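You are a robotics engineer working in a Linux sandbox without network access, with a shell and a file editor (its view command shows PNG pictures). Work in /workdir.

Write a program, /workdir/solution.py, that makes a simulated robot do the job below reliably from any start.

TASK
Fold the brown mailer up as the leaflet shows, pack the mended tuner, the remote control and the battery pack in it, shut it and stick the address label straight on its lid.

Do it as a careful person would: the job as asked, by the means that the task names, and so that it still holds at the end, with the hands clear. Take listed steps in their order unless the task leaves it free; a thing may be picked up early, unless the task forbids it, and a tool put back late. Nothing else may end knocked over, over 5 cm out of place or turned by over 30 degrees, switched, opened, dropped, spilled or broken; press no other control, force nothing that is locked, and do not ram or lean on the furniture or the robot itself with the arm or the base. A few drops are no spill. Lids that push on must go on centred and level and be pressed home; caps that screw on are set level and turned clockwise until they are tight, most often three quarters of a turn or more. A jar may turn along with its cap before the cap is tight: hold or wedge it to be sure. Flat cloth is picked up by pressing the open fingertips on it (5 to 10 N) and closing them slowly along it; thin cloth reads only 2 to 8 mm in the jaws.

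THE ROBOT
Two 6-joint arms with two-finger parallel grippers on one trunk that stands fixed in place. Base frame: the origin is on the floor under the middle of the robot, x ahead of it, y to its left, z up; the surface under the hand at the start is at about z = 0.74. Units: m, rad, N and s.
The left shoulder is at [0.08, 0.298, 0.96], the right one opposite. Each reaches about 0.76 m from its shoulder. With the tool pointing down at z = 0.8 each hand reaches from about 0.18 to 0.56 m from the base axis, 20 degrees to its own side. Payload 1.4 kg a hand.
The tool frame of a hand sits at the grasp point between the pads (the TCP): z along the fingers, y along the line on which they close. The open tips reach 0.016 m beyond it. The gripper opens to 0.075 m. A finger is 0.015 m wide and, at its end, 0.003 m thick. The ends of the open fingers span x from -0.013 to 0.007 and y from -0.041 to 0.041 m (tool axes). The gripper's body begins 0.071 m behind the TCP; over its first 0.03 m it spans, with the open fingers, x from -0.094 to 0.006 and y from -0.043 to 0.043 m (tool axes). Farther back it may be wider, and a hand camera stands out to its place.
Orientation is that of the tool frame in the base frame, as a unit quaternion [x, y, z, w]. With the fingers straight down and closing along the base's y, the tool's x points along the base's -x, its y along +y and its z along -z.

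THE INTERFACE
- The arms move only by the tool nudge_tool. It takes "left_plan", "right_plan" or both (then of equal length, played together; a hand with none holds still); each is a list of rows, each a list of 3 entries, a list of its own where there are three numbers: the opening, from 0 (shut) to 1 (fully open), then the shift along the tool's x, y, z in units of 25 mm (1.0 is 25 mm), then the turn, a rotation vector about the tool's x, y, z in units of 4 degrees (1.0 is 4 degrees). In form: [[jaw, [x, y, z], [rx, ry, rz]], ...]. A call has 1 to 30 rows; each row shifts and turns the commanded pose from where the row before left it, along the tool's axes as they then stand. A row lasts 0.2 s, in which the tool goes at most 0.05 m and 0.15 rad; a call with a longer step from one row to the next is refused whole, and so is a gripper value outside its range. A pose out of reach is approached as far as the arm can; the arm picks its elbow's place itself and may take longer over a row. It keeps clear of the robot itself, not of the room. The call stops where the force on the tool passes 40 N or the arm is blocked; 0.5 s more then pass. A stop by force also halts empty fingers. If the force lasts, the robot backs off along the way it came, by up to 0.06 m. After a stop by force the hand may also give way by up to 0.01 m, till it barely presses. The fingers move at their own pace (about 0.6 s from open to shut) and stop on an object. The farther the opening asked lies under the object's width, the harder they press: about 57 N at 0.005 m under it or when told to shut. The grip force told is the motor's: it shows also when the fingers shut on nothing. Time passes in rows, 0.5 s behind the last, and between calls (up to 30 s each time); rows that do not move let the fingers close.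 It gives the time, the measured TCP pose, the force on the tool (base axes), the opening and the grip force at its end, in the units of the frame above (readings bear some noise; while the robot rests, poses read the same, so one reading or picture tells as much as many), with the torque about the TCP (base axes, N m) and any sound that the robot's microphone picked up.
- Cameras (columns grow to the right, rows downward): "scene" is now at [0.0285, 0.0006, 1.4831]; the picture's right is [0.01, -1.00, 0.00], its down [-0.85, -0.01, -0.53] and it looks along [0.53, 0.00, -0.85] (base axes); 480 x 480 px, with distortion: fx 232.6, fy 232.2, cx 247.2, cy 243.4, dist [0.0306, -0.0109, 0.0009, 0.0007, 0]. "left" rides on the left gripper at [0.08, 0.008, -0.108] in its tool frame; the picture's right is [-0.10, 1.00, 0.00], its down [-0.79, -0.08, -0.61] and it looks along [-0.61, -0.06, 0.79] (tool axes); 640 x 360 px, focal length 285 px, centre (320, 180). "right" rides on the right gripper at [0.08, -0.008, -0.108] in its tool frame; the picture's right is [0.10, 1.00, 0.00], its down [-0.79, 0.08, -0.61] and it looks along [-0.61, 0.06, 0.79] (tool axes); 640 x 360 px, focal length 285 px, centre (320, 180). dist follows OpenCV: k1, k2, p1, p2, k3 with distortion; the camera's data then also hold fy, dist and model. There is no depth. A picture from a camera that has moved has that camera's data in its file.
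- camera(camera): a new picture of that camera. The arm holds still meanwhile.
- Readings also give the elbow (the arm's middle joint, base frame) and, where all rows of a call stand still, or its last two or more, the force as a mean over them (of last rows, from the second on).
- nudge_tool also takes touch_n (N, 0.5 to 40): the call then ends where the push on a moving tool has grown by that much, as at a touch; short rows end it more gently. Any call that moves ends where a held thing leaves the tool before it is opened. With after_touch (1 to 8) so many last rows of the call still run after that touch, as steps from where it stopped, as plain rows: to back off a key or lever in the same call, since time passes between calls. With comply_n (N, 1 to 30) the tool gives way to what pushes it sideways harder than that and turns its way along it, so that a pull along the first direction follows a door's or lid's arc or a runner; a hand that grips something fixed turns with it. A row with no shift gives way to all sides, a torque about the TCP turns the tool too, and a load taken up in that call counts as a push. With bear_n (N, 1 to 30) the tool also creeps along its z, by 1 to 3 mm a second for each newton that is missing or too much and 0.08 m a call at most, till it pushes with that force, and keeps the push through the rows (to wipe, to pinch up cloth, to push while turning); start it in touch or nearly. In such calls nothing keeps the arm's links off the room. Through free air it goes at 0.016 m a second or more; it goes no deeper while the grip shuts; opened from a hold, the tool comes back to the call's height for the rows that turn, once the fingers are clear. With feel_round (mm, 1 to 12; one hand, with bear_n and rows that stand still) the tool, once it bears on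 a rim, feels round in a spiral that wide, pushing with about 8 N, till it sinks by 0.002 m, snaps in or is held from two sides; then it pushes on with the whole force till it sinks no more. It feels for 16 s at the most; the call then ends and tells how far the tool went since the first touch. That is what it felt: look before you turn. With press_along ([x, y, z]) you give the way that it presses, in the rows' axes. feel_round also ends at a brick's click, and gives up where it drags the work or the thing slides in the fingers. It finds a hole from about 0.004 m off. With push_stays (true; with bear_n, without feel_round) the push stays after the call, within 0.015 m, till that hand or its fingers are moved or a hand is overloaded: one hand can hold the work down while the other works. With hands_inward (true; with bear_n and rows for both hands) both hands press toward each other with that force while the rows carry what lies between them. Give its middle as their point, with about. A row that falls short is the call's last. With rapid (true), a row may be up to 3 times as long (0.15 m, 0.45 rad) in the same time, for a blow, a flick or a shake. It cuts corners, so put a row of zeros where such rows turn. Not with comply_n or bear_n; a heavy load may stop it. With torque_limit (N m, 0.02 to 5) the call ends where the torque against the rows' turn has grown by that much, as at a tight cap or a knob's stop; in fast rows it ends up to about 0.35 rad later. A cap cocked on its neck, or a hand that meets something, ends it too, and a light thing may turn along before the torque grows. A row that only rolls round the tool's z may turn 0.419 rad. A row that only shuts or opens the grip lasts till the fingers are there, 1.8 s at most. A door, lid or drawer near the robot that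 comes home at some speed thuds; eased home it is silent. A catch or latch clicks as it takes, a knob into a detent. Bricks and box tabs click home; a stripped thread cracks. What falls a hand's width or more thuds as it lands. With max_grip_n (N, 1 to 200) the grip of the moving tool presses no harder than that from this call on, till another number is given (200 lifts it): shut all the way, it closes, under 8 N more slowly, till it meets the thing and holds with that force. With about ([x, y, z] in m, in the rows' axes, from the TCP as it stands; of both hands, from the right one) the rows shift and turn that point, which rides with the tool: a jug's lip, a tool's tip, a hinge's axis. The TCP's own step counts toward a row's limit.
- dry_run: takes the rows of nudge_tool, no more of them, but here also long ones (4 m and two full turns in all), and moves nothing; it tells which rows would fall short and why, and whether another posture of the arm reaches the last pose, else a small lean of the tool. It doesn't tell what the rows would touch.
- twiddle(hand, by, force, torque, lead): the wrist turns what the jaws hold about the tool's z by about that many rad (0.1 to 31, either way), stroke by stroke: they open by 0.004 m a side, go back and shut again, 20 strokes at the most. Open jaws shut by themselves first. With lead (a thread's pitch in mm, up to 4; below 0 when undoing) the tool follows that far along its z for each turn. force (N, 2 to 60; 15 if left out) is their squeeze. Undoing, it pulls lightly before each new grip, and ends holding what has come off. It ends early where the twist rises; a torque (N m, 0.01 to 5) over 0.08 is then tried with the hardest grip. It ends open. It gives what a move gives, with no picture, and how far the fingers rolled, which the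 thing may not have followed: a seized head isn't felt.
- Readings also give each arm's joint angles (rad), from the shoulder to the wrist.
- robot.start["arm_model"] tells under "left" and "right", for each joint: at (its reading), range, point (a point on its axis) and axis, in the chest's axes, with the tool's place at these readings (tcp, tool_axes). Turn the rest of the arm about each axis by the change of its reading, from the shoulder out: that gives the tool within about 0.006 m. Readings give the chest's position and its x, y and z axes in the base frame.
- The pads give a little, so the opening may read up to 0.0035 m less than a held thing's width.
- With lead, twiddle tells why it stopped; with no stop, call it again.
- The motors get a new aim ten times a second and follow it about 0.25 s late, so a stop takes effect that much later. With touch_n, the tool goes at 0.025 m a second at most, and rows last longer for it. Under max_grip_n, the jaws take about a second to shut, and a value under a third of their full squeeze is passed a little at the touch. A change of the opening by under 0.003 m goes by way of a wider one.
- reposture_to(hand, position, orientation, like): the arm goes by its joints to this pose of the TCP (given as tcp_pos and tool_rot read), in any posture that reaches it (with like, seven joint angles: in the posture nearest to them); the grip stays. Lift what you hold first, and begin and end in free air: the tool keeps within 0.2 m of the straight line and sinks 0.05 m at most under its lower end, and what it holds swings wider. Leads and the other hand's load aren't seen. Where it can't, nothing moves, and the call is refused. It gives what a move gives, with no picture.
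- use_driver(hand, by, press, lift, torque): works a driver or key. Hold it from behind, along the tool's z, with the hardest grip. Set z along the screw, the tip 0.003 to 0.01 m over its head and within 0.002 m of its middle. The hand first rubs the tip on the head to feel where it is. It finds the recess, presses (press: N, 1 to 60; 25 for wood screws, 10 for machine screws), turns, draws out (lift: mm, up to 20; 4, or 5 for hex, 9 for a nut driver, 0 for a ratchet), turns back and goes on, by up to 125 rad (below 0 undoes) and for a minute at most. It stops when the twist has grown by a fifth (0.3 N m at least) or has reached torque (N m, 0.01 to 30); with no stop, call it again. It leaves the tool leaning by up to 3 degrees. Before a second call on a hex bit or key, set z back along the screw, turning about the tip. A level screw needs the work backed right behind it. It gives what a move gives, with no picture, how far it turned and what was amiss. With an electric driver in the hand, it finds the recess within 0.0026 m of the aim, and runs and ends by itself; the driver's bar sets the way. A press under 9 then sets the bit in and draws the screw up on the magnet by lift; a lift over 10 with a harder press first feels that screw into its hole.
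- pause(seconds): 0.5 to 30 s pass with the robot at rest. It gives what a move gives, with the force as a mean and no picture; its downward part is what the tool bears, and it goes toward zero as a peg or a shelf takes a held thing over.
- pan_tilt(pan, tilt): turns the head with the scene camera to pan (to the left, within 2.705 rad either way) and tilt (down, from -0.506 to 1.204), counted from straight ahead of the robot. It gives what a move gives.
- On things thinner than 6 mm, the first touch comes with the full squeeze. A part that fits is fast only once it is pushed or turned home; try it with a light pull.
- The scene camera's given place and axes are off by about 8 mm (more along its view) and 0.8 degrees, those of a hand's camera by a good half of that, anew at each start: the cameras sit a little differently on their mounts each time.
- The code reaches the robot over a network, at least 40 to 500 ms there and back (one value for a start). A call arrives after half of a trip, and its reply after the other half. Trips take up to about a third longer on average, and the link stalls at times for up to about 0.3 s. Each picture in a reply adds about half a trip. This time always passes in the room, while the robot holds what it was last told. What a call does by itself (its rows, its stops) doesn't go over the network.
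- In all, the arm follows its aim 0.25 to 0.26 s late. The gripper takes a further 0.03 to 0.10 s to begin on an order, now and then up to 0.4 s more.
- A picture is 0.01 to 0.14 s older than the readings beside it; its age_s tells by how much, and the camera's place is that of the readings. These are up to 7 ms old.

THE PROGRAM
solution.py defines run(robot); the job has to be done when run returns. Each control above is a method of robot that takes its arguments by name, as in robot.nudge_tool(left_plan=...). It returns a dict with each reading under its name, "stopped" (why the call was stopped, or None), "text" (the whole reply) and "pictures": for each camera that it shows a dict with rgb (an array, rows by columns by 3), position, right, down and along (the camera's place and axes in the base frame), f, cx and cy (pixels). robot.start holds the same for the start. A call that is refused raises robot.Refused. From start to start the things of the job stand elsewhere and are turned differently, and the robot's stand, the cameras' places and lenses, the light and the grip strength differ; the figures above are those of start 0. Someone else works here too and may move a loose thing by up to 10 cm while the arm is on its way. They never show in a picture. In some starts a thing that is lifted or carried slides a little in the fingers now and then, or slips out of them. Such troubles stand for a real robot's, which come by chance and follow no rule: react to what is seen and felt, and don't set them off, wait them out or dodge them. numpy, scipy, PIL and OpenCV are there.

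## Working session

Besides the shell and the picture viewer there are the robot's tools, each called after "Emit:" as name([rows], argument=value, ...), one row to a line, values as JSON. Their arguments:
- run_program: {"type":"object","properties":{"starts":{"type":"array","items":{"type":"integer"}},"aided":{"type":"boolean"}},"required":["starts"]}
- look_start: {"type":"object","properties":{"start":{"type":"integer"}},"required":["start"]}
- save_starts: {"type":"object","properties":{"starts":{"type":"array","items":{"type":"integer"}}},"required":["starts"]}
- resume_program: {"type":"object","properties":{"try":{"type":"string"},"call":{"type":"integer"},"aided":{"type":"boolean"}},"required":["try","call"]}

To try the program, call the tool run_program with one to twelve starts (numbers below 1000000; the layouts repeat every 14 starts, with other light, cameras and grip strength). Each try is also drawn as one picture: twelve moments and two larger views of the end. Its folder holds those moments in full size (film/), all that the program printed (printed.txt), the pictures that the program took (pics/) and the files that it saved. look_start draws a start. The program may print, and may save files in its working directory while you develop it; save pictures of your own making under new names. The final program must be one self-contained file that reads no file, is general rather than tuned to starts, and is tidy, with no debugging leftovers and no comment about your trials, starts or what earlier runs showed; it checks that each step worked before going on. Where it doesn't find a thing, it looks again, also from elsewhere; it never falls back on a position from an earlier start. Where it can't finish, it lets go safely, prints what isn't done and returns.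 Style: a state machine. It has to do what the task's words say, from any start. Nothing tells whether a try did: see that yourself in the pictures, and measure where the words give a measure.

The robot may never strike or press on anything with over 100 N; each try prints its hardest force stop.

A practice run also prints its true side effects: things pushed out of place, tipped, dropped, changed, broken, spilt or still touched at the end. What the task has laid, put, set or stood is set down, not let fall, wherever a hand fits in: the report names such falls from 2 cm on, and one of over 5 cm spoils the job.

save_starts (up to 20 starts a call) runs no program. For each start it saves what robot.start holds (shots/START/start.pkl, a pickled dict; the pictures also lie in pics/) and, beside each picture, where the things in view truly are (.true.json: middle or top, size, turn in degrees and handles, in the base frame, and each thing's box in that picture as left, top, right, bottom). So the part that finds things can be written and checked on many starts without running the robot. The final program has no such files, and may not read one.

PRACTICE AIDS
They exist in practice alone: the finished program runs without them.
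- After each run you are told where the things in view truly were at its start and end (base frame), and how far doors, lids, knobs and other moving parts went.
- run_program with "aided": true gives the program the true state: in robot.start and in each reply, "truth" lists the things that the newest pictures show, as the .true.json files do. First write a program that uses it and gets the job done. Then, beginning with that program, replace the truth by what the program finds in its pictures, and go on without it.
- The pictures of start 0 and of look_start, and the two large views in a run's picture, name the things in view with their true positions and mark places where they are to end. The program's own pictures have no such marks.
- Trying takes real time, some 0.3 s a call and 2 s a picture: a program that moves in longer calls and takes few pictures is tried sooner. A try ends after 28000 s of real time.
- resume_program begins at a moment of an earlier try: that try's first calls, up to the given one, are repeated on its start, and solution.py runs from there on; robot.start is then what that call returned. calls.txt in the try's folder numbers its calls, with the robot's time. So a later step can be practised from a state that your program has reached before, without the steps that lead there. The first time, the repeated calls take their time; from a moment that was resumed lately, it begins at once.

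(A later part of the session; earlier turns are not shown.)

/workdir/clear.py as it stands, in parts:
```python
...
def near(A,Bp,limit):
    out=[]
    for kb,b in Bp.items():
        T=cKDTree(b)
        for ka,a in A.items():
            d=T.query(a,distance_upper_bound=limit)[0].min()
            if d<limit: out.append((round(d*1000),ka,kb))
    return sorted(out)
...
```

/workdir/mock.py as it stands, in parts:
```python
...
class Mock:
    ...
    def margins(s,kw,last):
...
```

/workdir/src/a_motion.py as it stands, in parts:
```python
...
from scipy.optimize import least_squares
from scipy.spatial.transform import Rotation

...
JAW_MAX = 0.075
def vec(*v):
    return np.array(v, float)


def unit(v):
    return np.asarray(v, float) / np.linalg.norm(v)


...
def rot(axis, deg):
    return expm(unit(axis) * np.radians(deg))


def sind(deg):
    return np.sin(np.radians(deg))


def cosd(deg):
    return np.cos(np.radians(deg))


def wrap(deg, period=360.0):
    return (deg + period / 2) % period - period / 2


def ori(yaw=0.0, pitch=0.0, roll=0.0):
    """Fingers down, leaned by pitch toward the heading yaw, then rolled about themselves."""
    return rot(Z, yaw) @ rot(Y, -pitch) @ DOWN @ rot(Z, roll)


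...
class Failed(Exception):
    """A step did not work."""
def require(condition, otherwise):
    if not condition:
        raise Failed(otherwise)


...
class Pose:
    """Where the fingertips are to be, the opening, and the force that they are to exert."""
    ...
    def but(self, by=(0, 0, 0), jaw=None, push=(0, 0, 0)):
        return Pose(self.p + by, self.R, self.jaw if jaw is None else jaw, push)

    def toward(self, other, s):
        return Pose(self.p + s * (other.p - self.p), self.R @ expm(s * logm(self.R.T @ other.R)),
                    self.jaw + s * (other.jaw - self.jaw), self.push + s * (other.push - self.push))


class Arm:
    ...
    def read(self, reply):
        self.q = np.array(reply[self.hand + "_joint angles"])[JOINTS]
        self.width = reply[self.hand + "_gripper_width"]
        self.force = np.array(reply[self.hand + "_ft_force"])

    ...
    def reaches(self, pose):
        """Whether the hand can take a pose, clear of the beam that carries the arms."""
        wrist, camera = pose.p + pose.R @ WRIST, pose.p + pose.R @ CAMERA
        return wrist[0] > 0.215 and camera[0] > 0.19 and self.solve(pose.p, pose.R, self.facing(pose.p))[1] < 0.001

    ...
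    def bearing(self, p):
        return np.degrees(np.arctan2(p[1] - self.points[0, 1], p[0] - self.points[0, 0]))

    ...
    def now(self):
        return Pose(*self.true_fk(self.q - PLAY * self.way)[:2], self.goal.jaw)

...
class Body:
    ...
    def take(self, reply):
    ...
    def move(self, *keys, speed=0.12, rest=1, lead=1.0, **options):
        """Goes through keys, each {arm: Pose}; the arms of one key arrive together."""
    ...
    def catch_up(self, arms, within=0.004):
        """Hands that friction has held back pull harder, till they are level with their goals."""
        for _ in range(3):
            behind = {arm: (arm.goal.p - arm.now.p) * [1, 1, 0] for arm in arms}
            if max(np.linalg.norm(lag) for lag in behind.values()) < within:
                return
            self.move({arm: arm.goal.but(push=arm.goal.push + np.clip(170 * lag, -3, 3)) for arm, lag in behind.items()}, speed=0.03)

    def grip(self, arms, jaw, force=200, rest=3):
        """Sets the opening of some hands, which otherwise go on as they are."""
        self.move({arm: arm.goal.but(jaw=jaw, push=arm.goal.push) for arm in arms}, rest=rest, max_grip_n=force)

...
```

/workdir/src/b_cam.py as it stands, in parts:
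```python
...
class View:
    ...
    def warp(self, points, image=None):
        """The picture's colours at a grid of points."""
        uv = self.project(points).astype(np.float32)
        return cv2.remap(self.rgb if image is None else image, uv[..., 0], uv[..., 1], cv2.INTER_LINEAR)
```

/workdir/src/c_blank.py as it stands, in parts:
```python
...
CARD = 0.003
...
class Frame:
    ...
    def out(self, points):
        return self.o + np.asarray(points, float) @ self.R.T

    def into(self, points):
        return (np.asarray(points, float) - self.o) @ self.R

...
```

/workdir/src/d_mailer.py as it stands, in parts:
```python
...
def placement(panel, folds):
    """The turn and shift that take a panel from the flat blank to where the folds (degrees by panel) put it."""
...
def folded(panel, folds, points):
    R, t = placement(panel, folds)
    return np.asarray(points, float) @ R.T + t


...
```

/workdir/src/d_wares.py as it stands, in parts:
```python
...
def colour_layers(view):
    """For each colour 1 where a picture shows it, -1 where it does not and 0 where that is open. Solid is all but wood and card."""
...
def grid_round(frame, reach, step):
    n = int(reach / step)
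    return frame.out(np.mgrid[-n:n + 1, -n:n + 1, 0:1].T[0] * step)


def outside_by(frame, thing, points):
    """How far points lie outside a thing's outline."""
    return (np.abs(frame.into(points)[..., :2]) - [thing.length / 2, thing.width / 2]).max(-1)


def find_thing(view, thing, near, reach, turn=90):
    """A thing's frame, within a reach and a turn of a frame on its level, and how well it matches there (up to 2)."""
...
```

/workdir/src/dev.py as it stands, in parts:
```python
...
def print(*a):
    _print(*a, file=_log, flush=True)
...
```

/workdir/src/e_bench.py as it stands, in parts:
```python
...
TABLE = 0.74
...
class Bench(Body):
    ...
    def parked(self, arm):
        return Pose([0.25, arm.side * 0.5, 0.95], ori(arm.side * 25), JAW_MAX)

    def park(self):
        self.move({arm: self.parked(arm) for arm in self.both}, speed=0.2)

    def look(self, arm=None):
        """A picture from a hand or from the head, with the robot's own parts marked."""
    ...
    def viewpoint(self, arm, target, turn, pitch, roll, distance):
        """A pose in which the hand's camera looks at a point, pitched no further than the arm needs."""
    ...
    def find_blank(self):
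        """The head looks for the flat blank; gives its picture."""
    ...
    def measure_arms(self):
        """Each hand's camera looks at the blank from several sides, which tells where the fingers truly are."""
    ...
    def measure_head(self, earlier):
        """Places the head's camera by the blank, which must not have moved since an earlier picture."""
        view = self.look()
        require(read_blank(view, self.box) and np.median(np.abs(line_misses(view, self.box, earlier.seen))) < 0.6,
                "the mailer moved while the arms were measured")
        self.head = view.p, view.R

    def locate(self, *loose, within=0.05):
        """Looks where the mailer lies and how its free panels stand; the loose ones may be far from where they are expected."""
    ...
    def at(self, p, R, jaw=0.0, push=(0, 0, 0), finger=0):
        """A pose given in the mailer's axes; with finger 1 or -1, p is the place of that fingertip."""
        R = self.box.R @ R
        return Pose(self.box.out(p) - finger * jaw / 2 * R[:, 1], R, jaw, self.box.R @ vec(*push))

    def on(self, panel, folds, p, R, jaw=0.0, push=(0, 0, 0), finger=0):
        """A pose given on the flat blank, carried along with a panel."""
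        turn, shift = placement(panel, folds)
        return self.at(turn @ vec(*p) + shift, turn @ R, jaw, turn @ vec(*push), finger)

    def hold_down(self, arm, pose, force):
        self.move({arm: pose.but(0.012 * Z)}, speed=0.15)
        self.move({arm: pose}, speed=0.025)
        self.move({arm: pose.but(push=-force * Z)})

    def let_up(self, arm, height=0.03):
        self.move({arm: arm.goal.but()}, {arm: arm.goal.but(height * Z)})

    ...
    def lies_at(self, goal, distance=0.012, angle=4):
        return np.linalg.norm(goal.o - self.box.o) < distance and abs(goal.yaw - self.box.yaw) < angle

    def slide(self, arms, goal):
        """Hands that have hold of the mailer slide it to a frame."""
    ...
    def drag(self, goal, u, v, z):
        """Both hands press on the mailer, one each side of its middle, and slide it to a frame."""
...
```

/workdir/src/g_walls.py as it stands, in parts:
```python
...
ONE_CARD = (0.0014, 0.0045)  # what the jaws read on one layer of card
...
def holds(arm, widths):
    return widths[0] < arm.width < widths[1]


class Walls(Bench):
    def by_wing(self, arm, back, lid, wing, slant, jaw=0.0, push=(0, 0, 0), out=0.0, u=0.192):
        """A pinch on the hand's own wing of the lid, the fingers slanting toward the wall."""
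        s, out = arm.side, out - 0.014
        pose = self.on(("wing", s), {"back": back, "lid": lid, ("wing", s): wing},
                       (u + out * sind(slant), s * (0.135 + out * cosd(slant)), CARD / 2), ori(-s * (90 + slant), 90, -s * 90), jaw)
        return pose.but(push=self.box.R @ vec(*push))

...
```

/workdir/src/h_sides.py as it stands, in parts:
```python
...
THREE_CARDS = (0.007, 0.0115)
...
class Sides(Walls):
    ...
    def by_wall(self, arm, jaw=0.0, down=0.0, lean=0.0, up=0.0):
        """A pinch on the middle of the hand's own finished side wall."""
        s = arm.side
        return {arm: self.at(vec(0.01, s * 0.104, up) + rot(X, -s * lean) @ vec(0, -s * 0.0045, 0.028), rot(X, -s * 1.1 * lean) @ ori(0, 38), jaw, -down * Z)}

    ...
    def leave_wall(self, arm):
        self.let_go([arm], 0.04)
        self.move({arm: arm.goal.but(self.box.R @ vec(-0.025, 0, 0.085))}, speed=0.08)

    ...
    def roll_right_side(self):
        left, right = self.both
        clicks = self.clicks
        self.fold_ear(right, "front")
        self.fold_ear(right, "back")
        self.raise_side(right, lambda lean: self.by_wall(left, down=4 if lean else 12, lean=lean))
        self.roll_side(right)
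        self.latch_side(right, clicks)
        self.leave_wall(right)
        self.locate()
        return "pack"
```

```bash
cd /workdir; cut -c1-200 runs/077_start12/log.txt | head -20; python3 - <<'E'
import glob,cv2,numpy as np,os
P=sorted(glob.glob('/workdir/runs/077_start12/pics/*.png'))[-14:];print([os.path.basename(p) for p in P])
ims=[]
for i in (1,2,3,4,9,10,11,13):
    im=cv2.imread(P[i]);im=im[::-1,::-1] if im.shape[0]==360 else cv2.resize(im[170:350,140:460],(640,360));ims.append(cv2.resize(im,(480,270)))
os.remove('v/a.png');cv2.imwrite('v/a.png',np.vstack([np.hstack(ims[:4]),np.hstack(ims[4:])]))
E
```

```text
[ 0.4388 -0.0482  0.74  ] 12.463564615296832
343 peel [ 0.0329 -0.0347  0.0514] [-0. -1. -0.] [-2.4 -2.1 -2.1] [([0.424, -0.485, 0.843], 36, -74.0)]
345 up [-0.0077  0.0373  0.113 ] [-0.  1. -3.] [-2.2 -0.2 -1. ] [([0.339, -0.435, 0.889], 80, -69.0)]
348 over [0.0069 0.0362 0.0894] [ 0. -0. -2.] [-4.3  3.8  0.6] [([0.448, -0.063, 0.881], 59, -78.0)]
351 0.056 [0.0174 0.0391 0.0644] [0. 0. 2.] [-4.1  2.5 -0.1] [([0.465, -0.057, 0.859], 52, -75.0)]
353 0.046 [0.0125 0.0364 0.0556] [ 0. -1.  2.] [-5.2  2.7 -0.7] [([0.466, -0.061, 0.855], 44, -74.0)]
355 0.032 [-0.0029  0.0358  0.039 ] [ 3.  0. -1.] [-4.9  2.2  0. ] [([0.456, -0.064, 0.846], 29, -72.0)]
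357 0.016 [-0.0117  0.0351  0.0235] [ 1. -1.  3.] [-4.8  2.9 -0.4] [([0.451, -0.065, 0.839], 16, -72.0)]
359 0.004 [-0.0136  0.0354  0.014 ] [-1. -2.  3.] [-4.8  1.7  0.1] [([0.45, -0.066, 0.834], 5, -71.0)]
364 press [-0.0133  0.0348  0.013 ] [ 0. -2.  2.] [ 1.1  1.2 10.6] [([0.45, -0.066, 0.834], 5, -71.0)]
366 open [-0.0083  0.0392  0.0195] [ 0. -1. -2.] [ 1.4  0.5 10.8] [([0.451, -0.066, 0.834], 5, -71.0)]
368 out [-0.0344  0.0358  0.0327] [ 4.  0. -2.] [-0.5  1.  10.4] [([0.445, -0.066, 0.823], 5, -71.0)]
370 out [-0.0389  0.0377  0.081 ] [-0.  1. -2.] [-0.3  0.8 10.7] [([0.445, -0.066, 0.823], 5, -71.0)]
372 up [-0.0386  0.0386  0.0818] [-0.  0. -2.] [ 0.   0.9 -1.6] [([0.445, -0.066, 0.823], 5, -71.0)]
['419_right.png', '421_right.png', '424_left.png', '425_scene.png', '427_left.png', '429_left.png', '431_left.png', '433_left.png', '435_left.png', '440_right.png', '442_right.png', '444_right.png', '446_right.png', '448_right.png']
```

View /workdir/v/a.png

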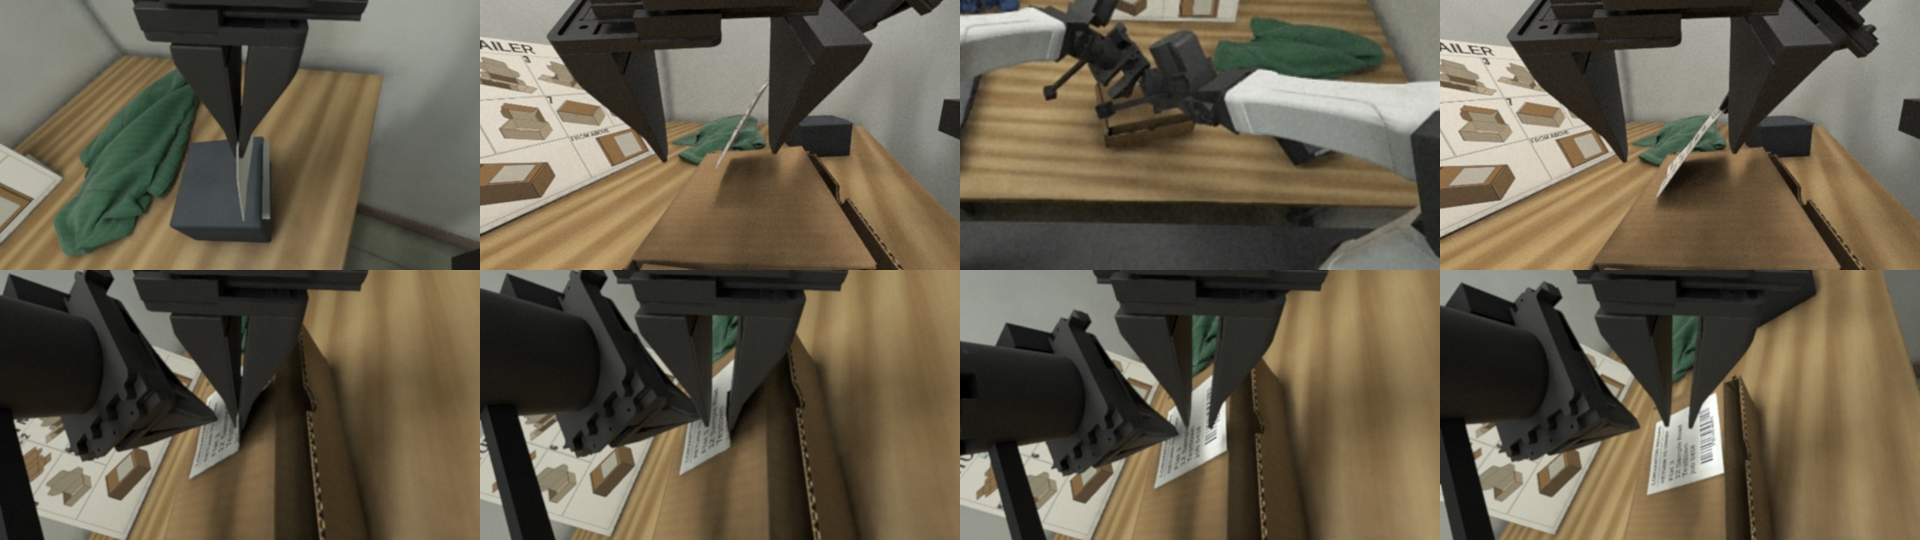

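```bash
cd /workdir; cat > src/i_goods.py <<'E'


# ---------------------------------------------------------------- making room and packing

BERTHS = {TUNER: (0.026, 0.025, -12), BATTERY: (0.026, -0.055, -12), REMOTE: (-0.026, 0.0, 5)}  # u, v and the hand's lean
PITCHES = sorted(range(-35, 61, 5), key=lambda pitch: abs(pitch - 19))
BLANK_ZONES = (((-0.15, -0.175), (0.34, 0.175)), ((-0.078, -0.267), (0.078, 0.267)))
FOLDING_ZONES = (((-0.2, -0.3), (0.1, 0.27)), ((0.0, -0.3), (0.24, 0.32)))
TRAY_ZONE = ((-0.12, -0.3), (0.14, 0.2))
PACKING_SPACE = ((-0.053, -0.085), (0.07, 0.085))  # what the lid's flaps leave free


def in_zone(frame, zone, points):
    local = frame.into(points)[..., :2]
    return ((local > zone[0]) & (local < zone[1])).all(-1)


def footprint(thing, frame, ends=0.0, sides=0.0):
    """Points all over a thing's base, with margins."""
    return frame.out(np.mgrid[-1:1:7j, -1:1:5j, 0:1].reshape(3, -1).T * [thing.length / 2 + ends, thing.width / 2 + sides, 0])


def gripped_width(thing, turn):
    return thing.length if turn % 180 else thing.width


def round_thing(thing, frame, turn, pitch):
    """The open fingers on both sides of a thing."""
    return Pose(frame.o + (0.004 + 0.006 * abs(sind(pitch))) * Z, ori(frame.yaw + turn, pitch), min(JAW_MAX, gripped_width(thing, turn) + 0.026))


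def before(pose):
    """The pose from which the hand's camera sees what the fingers are about to take."""
    return pose.but(pose.R @ vec(0.01, 0, -0.07) + 0.015 * Z, JAW_MAX)


def at_berth(thing, box, pitch):
    u, v, lean = BERTHS[thing]
    z = CARD + 0.004 + 0.006 * sind(pitch) + thing.width / 2 * abs(sind(lean))
    return Pose(box.out([u, v, z]), box.R @ rot(Y, lean) @ ori(-90, pitch))


class Goods(Sides):
    def map_table(self, view):
        """Keeps the places on the table's level where there is no room: all but wood, card and the goods."""
        points = grid_round(Frame([0.5, 0, TABLE], 0), 0.65, 0.005)
        taken = view.warp(points, colour_layers(view)["solid"]) >= 0
        for thing, frame in self.goods.items():
            taken &= outside_by(frame, thing, points) > 0.02
        self.taken = points[ndimage.binary_opening(taken, iterations=2)]

    def choose_places(self):
        """The mailer is folded as far to the right as the things there allow."""
        x, y, _ = self.taken.T
        side = np.clip(y[(x > 0.3) & (x < 0.52) & (y < self.box.o[1])].max(initial=-1) + 0.285, -0.05, 0.12)
        depth = x[(x > 0.5) & (np.abs(y - side) < 0.1)].min(initial=1) - 0.345
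        self.flat_place = Frame([min(np.clip(self.box.o[0], 0.33, 0.36), max(depth, 0.3)), side, TABLE], 0)
        self.fold_place = Frame([0.44, side, TABLE], 55 * side)
        self.second_place = Frame([0.435, min(side + 0.08, 0.17), TABLE], 0)
        self.closing_place = Frame([0.47, max(side - 0.1, 0), TABLE], 0)
        packing, labelling = vec(0.42, max(side - 0.07, -0.05), TABLE), vec(0.45, max(side - 0.12, -0.06), TABLE)
        self.packing_place = Frame(packing, self.left.bearing(packing) + 83)
        self.labelling_place = Frame(labelling, self.right.bearing(labelling) - 10)

    def seek(self, thing, arm, level, view=None):
        """A thing's frame as the head sees it or, failing that, as a hand sees it from several places."""
        frame, match = find_thing(view or self.look(), thing, Frame([0.5, arm.side * 0.2, level], 0), 0.42)
        for x, y in (frame.o[:2], (0.33, arm.side * 0.3), (0.62, arm.side * 0.32), (0.62, arm.side * 0.12), (0.3, arm.side * 0.12)):
            if match > 1.15:
                break
            spot = vec(np.clip(x, 0.25, 0.7), arm.side * np.clip(arm.side * y, 0.1, 0.5), level)
            self.move({arm: self.viewpoint(arm, spot, 0, -15, 0, 0.3)}, speed=0.18)
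            frame, match = find_thing(self.look(arm), thing, Frame(spot, 0), 0.2)
        require(match > 1.15, f"the {thing.name} is not to be seen")
        return frame

    # -- planning

    def grasps(self, thing, frame, turns=(0, 180), pitches=PITCHES):
        """The turns and pitches with which the left hand reaches a thing."""
        for pitch in pitches:
            for turn in turns:
                pose = round_thing(thing, frame, turn, pitch)
                facing = abs(wrap(frame.yaw + turn - self.left.bearing(frame.o))) < 100
                if facing and gripped_width(thing, turn) < 0.06 and self.left.reaches(pose) and self.left.reaches(pose.but(0.05 * Z)):
                    yield turn, pitch

    def packing_pitches(self, thing, box):
        """For each pitch with which a thing may be taken, the one with which it is laid into the mailer."""
        poses = {pitch: at_berth(thing, box, pitch) for pitch in PITCHES if 10 <= pitch <= 35}
        possible = [pitch for pitch, pose in poses.items() if self.left.reaches(pose) and self.left.reaches(pose.but(0.09 * Z))]
        nearest = {pitch: min(possible, key=lambda other: abs(other - pitch), default=25) for pitch in PITCHES}
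        return {pitch: other for pitch, other in nearest.items() if thing.length * abs(sind(other - pitch)) < 0.012}

    def free_spots(self, thing, zones):
        """Frames on the table where a thing can wait and be taken again, the handiest first."""
        room = KDTree(np.vstack([self.taken] + [footprint(other, frame) for other, frame in self.goods.items() if other is not thing]))
        spots = []
        for point in grid_round(Frame([0.48, 0.33, TABLE], 0), 0.22, 0.012).reshape(-1, 3):
            if room.query(point)[0] < 0.025 or any(in_zone(*zone, point) for zone in zones):
                continue
            for turn in (0, -20, 20, -45, 45):
                frame = Frame(point, self.left.bearing(point) + turn)
                gap = room.query(footprint(thing, frame, 0.005, 0.018))[0].min()
                if gap > 0.01 and not any(in_zone(*zone, footprint(thing, frame, 0.006, 0.006)).any() for zone in zones):
                    spots.append((abs(point[0] - 0.5) + 0.002 * abs(turn) - 6 * min(gap, 0.03), frame))
        return [frame for _, frame in sorted(spots, key=lambda spot: spot[0])]

    def plan_parking(self, thing, zones):
        """A grasp of a thing, and the pose that sets it down outside some zones, where it can be taken for packing."""
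        grasps = list(self.grasps(thing, self.goods[thing], (0, 180, 90, 270)))
        pitches = list(self.packing_pitches(thing, self.packing_place))
        for handy in (True, False):
            for spot in self.free_spots(thing, zones)[:240:2]:
                grasp = next((grasp for turn, pitch in grasps for grasp in self.grasps(thing, spot, (turn, turn + 180), [pitch])), None)
                if grasp and (not handy or any(self.grasps(thing, spot, pitches=pitches))):
                    return next(one for one in grasps if one[1] == grasp[1] and (one[0] - grasp[0]) % 180 == 0), spot, round_thing(thing, spot, *grasp)
        raise Failed(f"the {thing.name} cannot be brought to a free place")

    # -- handling

    def pick_up(self, thing, turn, pitch):
        """Takes a thing if it still lies where it was seen; tells whether it did."""
        left, expected = self.left, self.goods[thing]
        self.move({left: before(round_thing(thing, expected, turn, pitch))}, speed=0.18)
        frame, match = find_thing(self.look(left), thing, expected, 0.12)
        if match < 1.15 or np.linalg.norm(frame.o - expected.o) > 0.025 or abs(frame.yaw - expected.yaw) > 15:
            self.move({left: self.parked(left)}, speed=0.2)
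            self.goods[thing] = frame if match > 1.3 else self.seek(thing, left, TABLE)
            return False
        pose, width = round_thing(thing, frame, turn, pitch), gripped_width(thing, turn)
        self.move({left: pose.but(0.035 * Z)}, {left: pose.but(0.015 * Z)}, speed=0.08)
        self.move({left: pose}, speed=0.025)
        self.grip([left], 0.0)
        self.move({left: left.goal.but(0.06 * Z)}, speed=0.1)
        require(holds(left, (width - 0.007, width + 0.005)), f"the {thing.name} is not between the fingers")
        return True

    def set_down(self, thing, pose, *by_way_of):
        left, width = self.left, self.left.width
        for keys, speed in ((by_way_of, 0.15), ([pose.toward(by_way_of[-1], 0.15)], 0.08), ([pose], 0.025)):
            self.move(*[{left: key.but(jaw=0.0)} for key in keys], speed=speed)
            require(left.width > 0.01, f"the {thing.name} slipped from the fingers")
        self.grip([left], width + 0.007)
        self.move({left: by_way_of[-1].but(jaw=width + 0.007)}, speed=0.1)

    def move_aside(self, thing, zones):
        grasp, spot, pose = self.plan_parking(thing, zones)
        if self.pick_up(thing, *grasp):
            self.set_down(thing, pose, pose.but(0.06 * Z))
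            self.goods[thing] = spot

    def make_room(self):
        """Goods that lie where the blank is slid or the hands work low are moved aside."""
        zones = [(self.box.toward(self.flat_place, share), zone) for share in np.linspace(0, 1, 5) for zone in BLANK_ZONES]
        zones += [(Frame(self.fold_place.o, 0), zone) for zone in FOLDING_ZONES]
        for thing in (REMOTE, TUNER, BATTERY):
            if any(in_zone(*zone, footprint(thing, self.goods[thing])).any() for zone in zones):
                self.move_aside(thing, zones)
                return "make_room"
        return "square_blank"

    def carry_tray(self, goal):
        """The right hand slides the open mailer to a frame by its side wall."""
        right = self.right
        for _ in range(3):
            if self.lies_at(goal, 0.015, 5):
                return
            above = self.box.R @ vec(-0.02, 0, 0.075)
            self.move({right: self.by_wall(right, 0.045)[right].but(above)}, speed=0.18)
            self.locate()
            self.move({right: self.by_wall(right, 0.045)[right].but(0.8 * above)}, self.by_wall(right, 0.03), speed=0.08)
            self.grip([right], 0.0)
            require(holds(right, THREE_CARDS), "the side wall is not between the fingers")
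            self.move(self.by_wall(right, up=0.002))
            self.slide([right], goal)
            self.catch_up([right])
            self.leave_wall(right)
            self.locate(within=0.2)
        require(self.lies_at(goal, 0.025, 8), "the mailer could not be slid into place")

    def leave_tray(self):
        self.move({self.right: self.at((-0.04, -0.22, 0.13), ori(0, 38), 0.04)}, {self.right: self.parked(self.right)}, speed=0.2)

    def turn_tray(self):
        """The mailer is turned so that the left hand reaches in beside the upright lid."""
        self.move({self.left: self.at((-0.04, 0.22, 0.13), ori(0, 38), 0.04)}, {self.left: self.parked(self.left)}, speed=0.2)
        self.carry_tray(self.packing_place)
        self.leave_tray()
        return "pack"

    def way_in(self):
        """Poses by which the left hand gets round the lid's wing."""
        return [self.at((0.1, 0.31, 0.1), ori(-60, 5), JAW_MAX), self.at((-0.01, 0.25, 0.125), ori(-80, 5), JAW_MAX)]

    def look_inside(self):
        """The left hand looks into the mailer; gives the frames of the goods that lie there."""
        left = self.left
        self.move({left: self.viewpoint(left, self.box.out((-0.01, -0.06, 0)), -7, -15, 0, 0.3)})
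        view, floor = self.look(left), Frame(self.box.out(CARD * Z), self.box.yaw - 90)
        found = {thing: find_thing(view, thing, floor, 0.085) for thing in BERTHS}
        return {thing: frame for thing, (frame, match) in found.items() if match > 1.0}

    def pack(self):
        left = self.left
        thing = next((thing for thing in BERTHS if thing not in self.packed), None)
        if thing is None:
            return "bend_lid_wings"
        self.goods[thing] = self.seek(thing, left, TABLE)
        pitches = self.packing_pitches(thing, self.box)
        grasp = next(self.grasps(thing, self.goods[thing], pitches=list(pitches)), None)
        if grasp is None:
            self.move_aside(thing, [(self.box, TRAY_ZONE)])
        elif self.pick_up(thing, *grasp):
            self.move(*[{left: pose.but(jaw=0.0)} for pose in self.way_in()], speed=0.15)
            self.locate()
            berth = at_berth(thing, self.box, pitches[grasp[1]])
            self.set_down(thing, berth, berth.but(self.box.R @ vec(-0.5 * BERTHS[thing][0], 0, 0.105)))
            self.packed = self.look_inside()
            self.goods = {thing: frame for thing, frame in self.goods.items() if thing not in self.packed}
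            self.move(*[{left: pose} for pose in self.way_in()[::-1]], speed=0.2)
        self.move({left: self.parked(left)}, speed=0.2)
        return "pack"
E
cat > src/j_lid.py <<'E'


# ---------------------------------------------------------------- shutting the lid

WINGS = (("wing", 1), ("wing", -1))


class Lid(Goods):
    def by_tuck(self, deg, jaw=0.0, out=0.0, down=0.0):
        """The left hand's pinch on its end of the tuck flap."""
        pose = self.on("tuck", {**self.folds, "tuck": deg}, (0.292 + out * sind(30), 0.064 + out * cosd(30), CARD / 2), ori(-120, 90, -90), jaw)
        return {self.left: pose.but(push=-down * Z)}

    def cup(self, arm, lid, v, ahead=0.036, behind=0.0, inward=0.0, closing=0.0):
        """The fingers round the lid's side edge, one behind the lid and one ahead of it, against the wing."""
        s = arm.side
        return self.on("lid", {"back": self.folds["back"], "lid": lid}, (0.212, s * v, (ahead - behind) / 2),
                       ori(-s * 106, 90, -s * 90), ahead + behind, (0, -s * inward, closing))

    def bend_lid_wings(self):
        """Each hand takes its wing; one holds the lid while the other bends its wing far in."""
        left, right = self.both

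        def wing(arm, deg, jaw=0.0, out=0.0, down=0.0):
            lid = self.folds["lid"] + min(5, max(deg, 0) / 4)
            return {arm: self.by_wing(arm, self.folds["back"], lid, deg, 45, jaw, -down * Z, out, 0.216)}

        def as_they_stand(jaw, out=0.0):
            return {**wing(left, self.folds[WINGS[0]], jaw, out), **wing(right, self.folds[WINGS[1]], jaw, out)}

        self.move({right: self.at((-0.04, -0.22, 0.13), ori(0, 38), 0.04)}, speed=0.2)
        self.carry_tray(self.closing_place)
        self.move({arm: self.at((-0.01, arm.side * 0.23, 0.16), ori(-arm.side * 60, 45), 0.05) for arm in self.both}, speed=0.2)
        if min(self.folds[panel] for panel in WINGS) < 52:
            self.move(as_they_stand(0.05, 0.06), speed=0.15)
            self.locate(*WINGS)
            self.move(as_they_stand(0.05, 0.05), as_they_stand(0.05), speed=0.08)
            self.grip(self.both, 0.0, 60, rest=5)
            require(all(holds(arm, ONE_CARD) for arm in self.both), "a wing is not between the fingers")
            self.move(*[{**wing(left, deg, down=2), **wing(right, 20, down=2)} for deg in (35, 70, 95, 125)], speed=0.06)
            self.move(*[wing(left, deg, down=2) for deg in (95, 66)], *[wing(right, deg, down=2) for deg in (45, 70, 95, 125)], speed=0.06)
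            self.folds.update(dict.fromkeys(WINGS, 62))
            self.move(wing(right, 95), as_they_stand(0.0), speed=0.08)
            self.grip(self.both, 0.03, rest=4)
            self.move(as_they_stand(0.03, 0.06))
        return "bend_tuck"

    def bend_tuck(self):
        left, right = self.both
        self.move({**self.by_tuck(self.folds["tuck"], 0.05, 0.07), right: self.cup(right, 0, 0.17)})
        self.locate("tuck", *WINGS)
        require(min(self.folds[panel] for panel in WINGS) > 45, "the lid's wings do not stay bent")
        if self.folds["tuck"] < 28:
            self.move(self.by_tuck(self.folds["tuck"], 0.05, 0.05), self.by_tuck(self.folds["tuck"], 0.05), speed=0.08)
            self.grip([left], 0.0, 60, rest=5)
            require(holds(left, ONE_CARD), "the tuck flap is not between the fingers")
            self.move(*[self.by_tuck(deg, down=3) for deg in np.linspace(self.folds["tuck"], 88, 5)], speed=0.06)
            self.move(self.by_tuck(65, down=1), self.by_tuck(42), speed=0.08)
            self.grip([left], 0.03, rest=4)
            self.move(self.by_tuck(42, 0.03, 0.08))
            self.folds["tuck"] = 38
        return "lower_lid"

    def lower_lid(self):
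        """Both hands push the wings in and lower the lid till the wings are between the side walls; the right one then clamps its wing to the lid."""
        left, right = self.both

        def cups(lid, v, **more):
            return {arm: self.cup(arm, lid, v, **more) for arm in self.both}

        self.move(cups(self.folds["lid"], 0.165, behind=0.03))
        self.locate("tuck")
        require(self.folds["tuck"] > 22, "the tuck flap does not stay bent")
        lid = self.folds["lid"]
        self.move(cups(lid, 0.13, behind=0.03))
        self.move(cups(lid, 0.1, behind=0.03, inward=1), cups(lid, 0.082, behind=0.02, inward=2), cups(lid + 2, 0.07, behind=0.002, inward=3), speed=0.04)
        self.folds["back"] = 89
        self.move(*[cups(deg, 0.069, inward=3, closing=1.4) for deg in np.linspace(lid + 10, 50, 4)], speed=0.04)
        self.move({right: self.cup(right, 50, 0.066, 0.004, -0.004, 3, 1.4)}, speed=0.02, rest=4, max_grip_n=60)
        require(holds(right, (0.004, 0.012)), "the lid and its wing are not between the fingers")
        self.box = Frame(self.box.out((-0.012, 0, 0)), self.box.yaw)
        self.move({left: self.cup(left, 50, 0.1), right: self.cup(right, 50, 0.066, 0.004, -0.004).but(push=-1.5 * Z)}, {left: self.cup(left, 50, 0.15)}, speed=0.05)
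        self.folds.update({"lid": 50, WINGS[0]: 86, WINGS[1]: 172})
        return "tuck_in"

    def tuck_in(self):
        """The left fingers, astride the lid's front crease, fold the flap under and lead it in behind the front wall."""
        left, right = self.both

        def ridge(lid, tuck, on_flap, on_lid, load=0.0, flap_gap=0.0, lid_gap=0.0, down=0.0):
            folds = {"back": 90, "lid": lid, "tuck": tuck}
            a, b = folded("tuck", folds, (0.262 + on_flap, -0.02, -0.001 - flap_gap)), folded("lid", folds, (0.262 - on_lid, -0.02, -0.002 - lid_gap))
            force, span = load * 0.2 / on_flap * placement("tuck", folds)[0][:, 2], b - a
            R = rot(Y, -np.degrees(np.arctan2(span[2], span[0]))) @ ori(-90, 35)
            return {left: self.at((a + b) / 2, R, np.linalg.norm(span), force - down * Z),
                    right: self.cup(right, lid, 0.066, 0.004, -0.004).but(push=-self.box.R @ force * (1, 1, 0.6) - 1.5 * Z)}

        self.move({left: self.at((-0.02, 0.15, 0.18), ori(-90, 60), 0.06)}, speed=0.15)
        self.locate("lid")
        require(self.folds["lid"] > 35, "the lid did not come down")
        self.folds["back"] = 89
        self.move(ridge(50, 38, 0.048, 0.015, 0, 0.02, 0.02), speed=0.15)
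        self.move(ridge(50, 38, 0.048, 0.015, lid_gap=0.008), speed=0.05)
        self.move(ridge(50, 60, 0.048, 0.02, 0.5, lid_gap=0.008), ridge(50, 80, 0.046, 0.025, 0.9, lid_gap=0.008), speed=0.04)
        self.move(ridge(52, 100, 0.042, 0.032, 1.0), ridge(55, 120, 0.038, 0.035, 0.4), speed=0.04)
        self.move(ridge(68, 112, 0.038, 0.035, down=2), speed=0.04)
        self.move({right: self.cup(right, 68, 0.068, 0.016)}, rest=3)
        self.move({right: self.cup(right, 68, 0.14, 0.016)}, speed=0.06)
        self.move({left: ridge(69, 96, 0.03, 0.035)[left].but(jaw=0.058, push=-3 * Z)}, rest=3, max_grip_n=200)
        self.folds.update({"lid": 69, "tuck": 95, WINGS[1]: 90})
        return "press_lid"

    def press_lid(self):
        left = self.left

        def on_lid(deg, down):
            return self.at(folded("lid", {"back": 90, "lid": deg}, (0.227, 0, -0.003)), ori(-90, 35), 0.06, -down * Z, 1)

        self.move({left: on_lid(80, 3)}, {left: on_lid(90, 4)}, {left: on_lid(90, 9)}, speed=0.03)
        self.move({left: on_lid(90, 0)}, {left: on_lid(90, 0).but(0.03 * Z)}, speed=0.04)
        self.move({arm: self.at((-0.02, arm.side * 0.1, 0.16), ori(-arm.side * 50, 25), JAW_MAX) for arm in self.both})
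        self.folds.update({"lid": 90, "tuck": 90, **dict.fromkeys(WINGS, 90)})
        self.locate("lid")
        require(self.folds["back"] + self.folds["lid"] > 174, "the lid does not stay shut")
        return "turn_parcel"
E
cat > src/k_label.py <<'E'


# ---------------------------------------------------------------- the address label

FEEDER_TOP = TABLE + 0.075
LID_TOP = 0.078
LABEL_BEND = -0.0167  # from the label's middle to where it bends when its lip is lifted
LAID_PART = Thing("laid part of the label", 0.066, 0.1, 0.0, "white")
LABEL_PLACE = vec(0.002, -0.02, LID_TOP)


def by_lip(label, hand, deg, slope, jaw=0.0, by=(0, 0, 0), pull=0.0, radius=0.032):
    """The lower finger under a corner of a label's lip, which is lifted by deg; hand is 1 for the left corner and -1 for the right one."""
    R = label.R @ rot(Y, slope) @ ori(0, 90, 90 * hand)
    pad = vec(LABEL_BEND - radius * cosd(deg), 0.038 * hand, radius * sind(deg)) + jaw / 2 * vec(sind(slope), 0, cosd(slope))
    return Pose(label.out(pad + by) + 0.014 * R[:, 2], R, jaw, pull * label.R @ unit([0, -0.8 * hand, 1]))


class Label(Lid):
    def turn_parcel(self):
        self.drag(self.labelling_place, 0.0, 0.07, LID_TOP)
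        self.park()
        return "peel_label"

    def on_feeder(self, view, near):
        """The label's frame, its lip toward -u, or None if the feeder does not hold it."""
        frame, match = find_thing(view, LABEL, near, 0.12, 45)
        if match < 1.15:
            return None
        strip, black = np.mgrid[0.058:0.085:5j, -0.04:0.04:9j, 0:1].T[0], colour_layers(view)["black"]
        ways = [Frame(frame.o, wrap(frame.yaw + turn)) for turn in (0, 90, 180, 270) if abs(wrap(frame.yaw + turn)) < 75]
        return max(ways, key=lambda way: view.warp(way.out(strip), black).mean())

    def view_feeder(self, near):
        self.move({self.right: self.viewpoint(self.right, near.o + 0.04 * X, 0, -20, 0, 0.24)}, speed=0.18)
        return self.on_feeder(self.look(self.right), near)

    def peel_label(self):
        """The right hand scoops up a corner of the label's lip, pinches it and pulls it off aslant."""
        right = self.right
        label = self.view_feeder(self.seek(LABEL, right, FEEDER_TOP))
        require(label, "the label is not on its feeder")
        hand = self.label_corner = 1 if right.bearing(label.o) < label.yaw else -1
        self.move({right: by_lip(label, hand, 10, 70, 0.04, (-0.03, 0, 0.05))}, speed=0.18, max_grip_n=200)
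        self.move({right: by_lip(label, hand, 10, 70, 0.04, (-0.03, 0, 0.002))})
        self.move(*[{right: by_lip(label, hand, deg, 70, 0.04)} for deg in (14, 30, 45, 65)], speed=0.03)
        self.move({right: by_lip(label, hand, 70, 70)}, speed=0.02, rest=3)
        for pull in (8, 10, 12, 14, 16, 18):
            self.move({right: by_lip(label, hand, 75, 75, pull=pull)}, speed=0.04)
            if np.linalg.norm(right.now.p - right.goal.p) > 0.045:
                break
        self.move({right: right.now.but(0.03 * Z)}, {right: by_lip(label, hand, 75, 75, by=(0, 0, 0.1))})
        return "lay_label"

    def on_label(self, u, v, z=0.0, jaw=0.0):
        return self.at(LABEL_PLACE + [u, v, z], ori(-75, 40), jaw)

    def lay_label(self):
        """The label is laid on the lid far edge first, straightened by sight and pressed on by the left hand."""
        left, right = self.both

        def held(x, z):
            return {right: by_lip(aim, self.label_corner, 45, 45, by=(x, 0, z))}

        aim = Frame(self.box.out(LABEL_PLACE), self.box.yaw)
        self.move({left: self.on_label(0.025, 0.07, 0.06, JAW_MAX)}, speed=0.2)
        self.locate()
        aim = Frame(self.box.out(LABEL_PLACE), self.box.yaw)
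        self.move(held(0.02, 0.08))
        self.move(*[held(x, z) for x, z in ((0.032, 0.056), (0.026, 0.046), (0.012, 0.032), (0.003, 0.016), (0, 0.003))], speed=0.03)
        wanted = Frame(aim.out(-LABEL_BEND * X), aim.yaw)
        for _ in range(4):
            seen, match = find_thing(self.look(left), LAID_PART, wanted, 0.03, 20)
            require(match > 0.7, "the label is not in the fingers")
            if abs(seen.yaw - wanted.yaw) < 1.2 and np.linalg.norm(seen.o - wanted.o) < 0.006:
                break
            aim = Frame(wanted.out(seen.into(aim.o)), aim.yaw + wanted.yaw - seen.yaw)
            self.move(held(0, 0.003), speed=0.02)
        self.move({left: self.on_label(0.02, 0, 0.03)})
        self.hold_down(left, self.on_label(0.02, 0), 5)
        self.move({right: by_lip(aim, self.label_corner, 45, 45, 0.012, (0, 0, 0.004))}, speed=0.03, rest=3)
        self.move({right: by_lip(aim, self.label_corner, 42, 45, 0.012, radius=0.064)}, speed=0.03)
        self.move({right: by_lip(aim, self.label_corner, 60, 55, 0.012, radius=0.104)})
        self.let_up(left)
        self.move({right: right.goal.but(vec(0, -0.1, 0.02))}, {right: self.parked(right)}, speed=0.2)
        return "press_label"

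    def label_on_lid(self):
        """The label's frame on the lid as the left hand sees it, or None."""
        place = Frame(self.box.out(LABEL_PLACE), self.box.yaw)
        self.move({self.left: self.viewpoint(self.left, place.out((0, -0.04, 0)), -15, -10, 0, 0.24)})
        self.locate()
        frame, match = find_thing(self.look(self.left), LABEL, place, 0.06, 45)
        return frame if match > 1.1 else None

    def press_label(self):
        left, label = self.left, self.label_on_lid()
        require(label, "the label is not on the lid")
        for u, v in np.mgrid[0.033:-0.033:3j, -0.033:0.033:3j].reshape(2, -1).T:
            dab = Pose(label.out((u, v, 0)), self.box.R @ ori(-75, 35))
            self.move({left: dab.but(0.015 * Z)}, rest=0)
            self.move({left: dab}, {left: dab.but(push=-4 * Z)}, speed=0.03)
            self.move({left: dab}, {left: dab.but(0.015 * Z)}, rest=0)
        label = self.label_on_lid()
        require(label, "the label did not stay on the lid")
        self.label_skew = abs(wrap(label.yaw - self.box.yaw, 90))
        self.park()
        return "done"
E
cat > src/z_machine.py <<'E'


class Job(Label):
    def survey(self):
        first_view = self.find_blank()
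        self.measure_arms()
        view = self.measure_head(first_view)
        self.goods, self.packed = {thing: self.seek(thing, self.left, TABLE, view) for thing in BERTHS}, {}
        self.map_table(view)
        self.choose_places()
        return "make_room"
E
python3 - <<'E'
s=open('/workdir/src/e_bench.py').read()
s=s.replace("        self.head = view.p, view.R\n","        self.head = view.p, view.R\n        return view\n").replace("since an earlier picture.","since an earlier picture; gives the new one.")
open('/workdir/src/e_bench.py','w').write(s)
s=open('/workdir/src/a_motion.py').read()
s=s.replace("from scipy.spatial.transform","from scipy.spatial import KDTree\nfrom scipy.spatial.transform")
open('/workdir/src/a_motion.py','w').write(s)
s=open('/workdir/src/h_sides.py').read()
s=s.replace('return "pack"','return "turn_tray"')
open('/workdir/src/h_sides.py','w').write(s)
E
tail -2 runs/091_start{0,10,12}/log.txt; ls runs/091_start0/pics | head -20 | tr '\n' ' '
```

```text
000_left.json 000_left.png 000_right.json 000_right.png 000_scene.json 000_scene.png 005_scene.json 005_scene.png 009_left.json 009_left.png 013_left.json 013_left.png 016_left.json 016_left.png 020_left.json 020_left.png 024_left.json 024_left.png 027_left.json 027_left.png tail: option used in invalid context -- 2
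```

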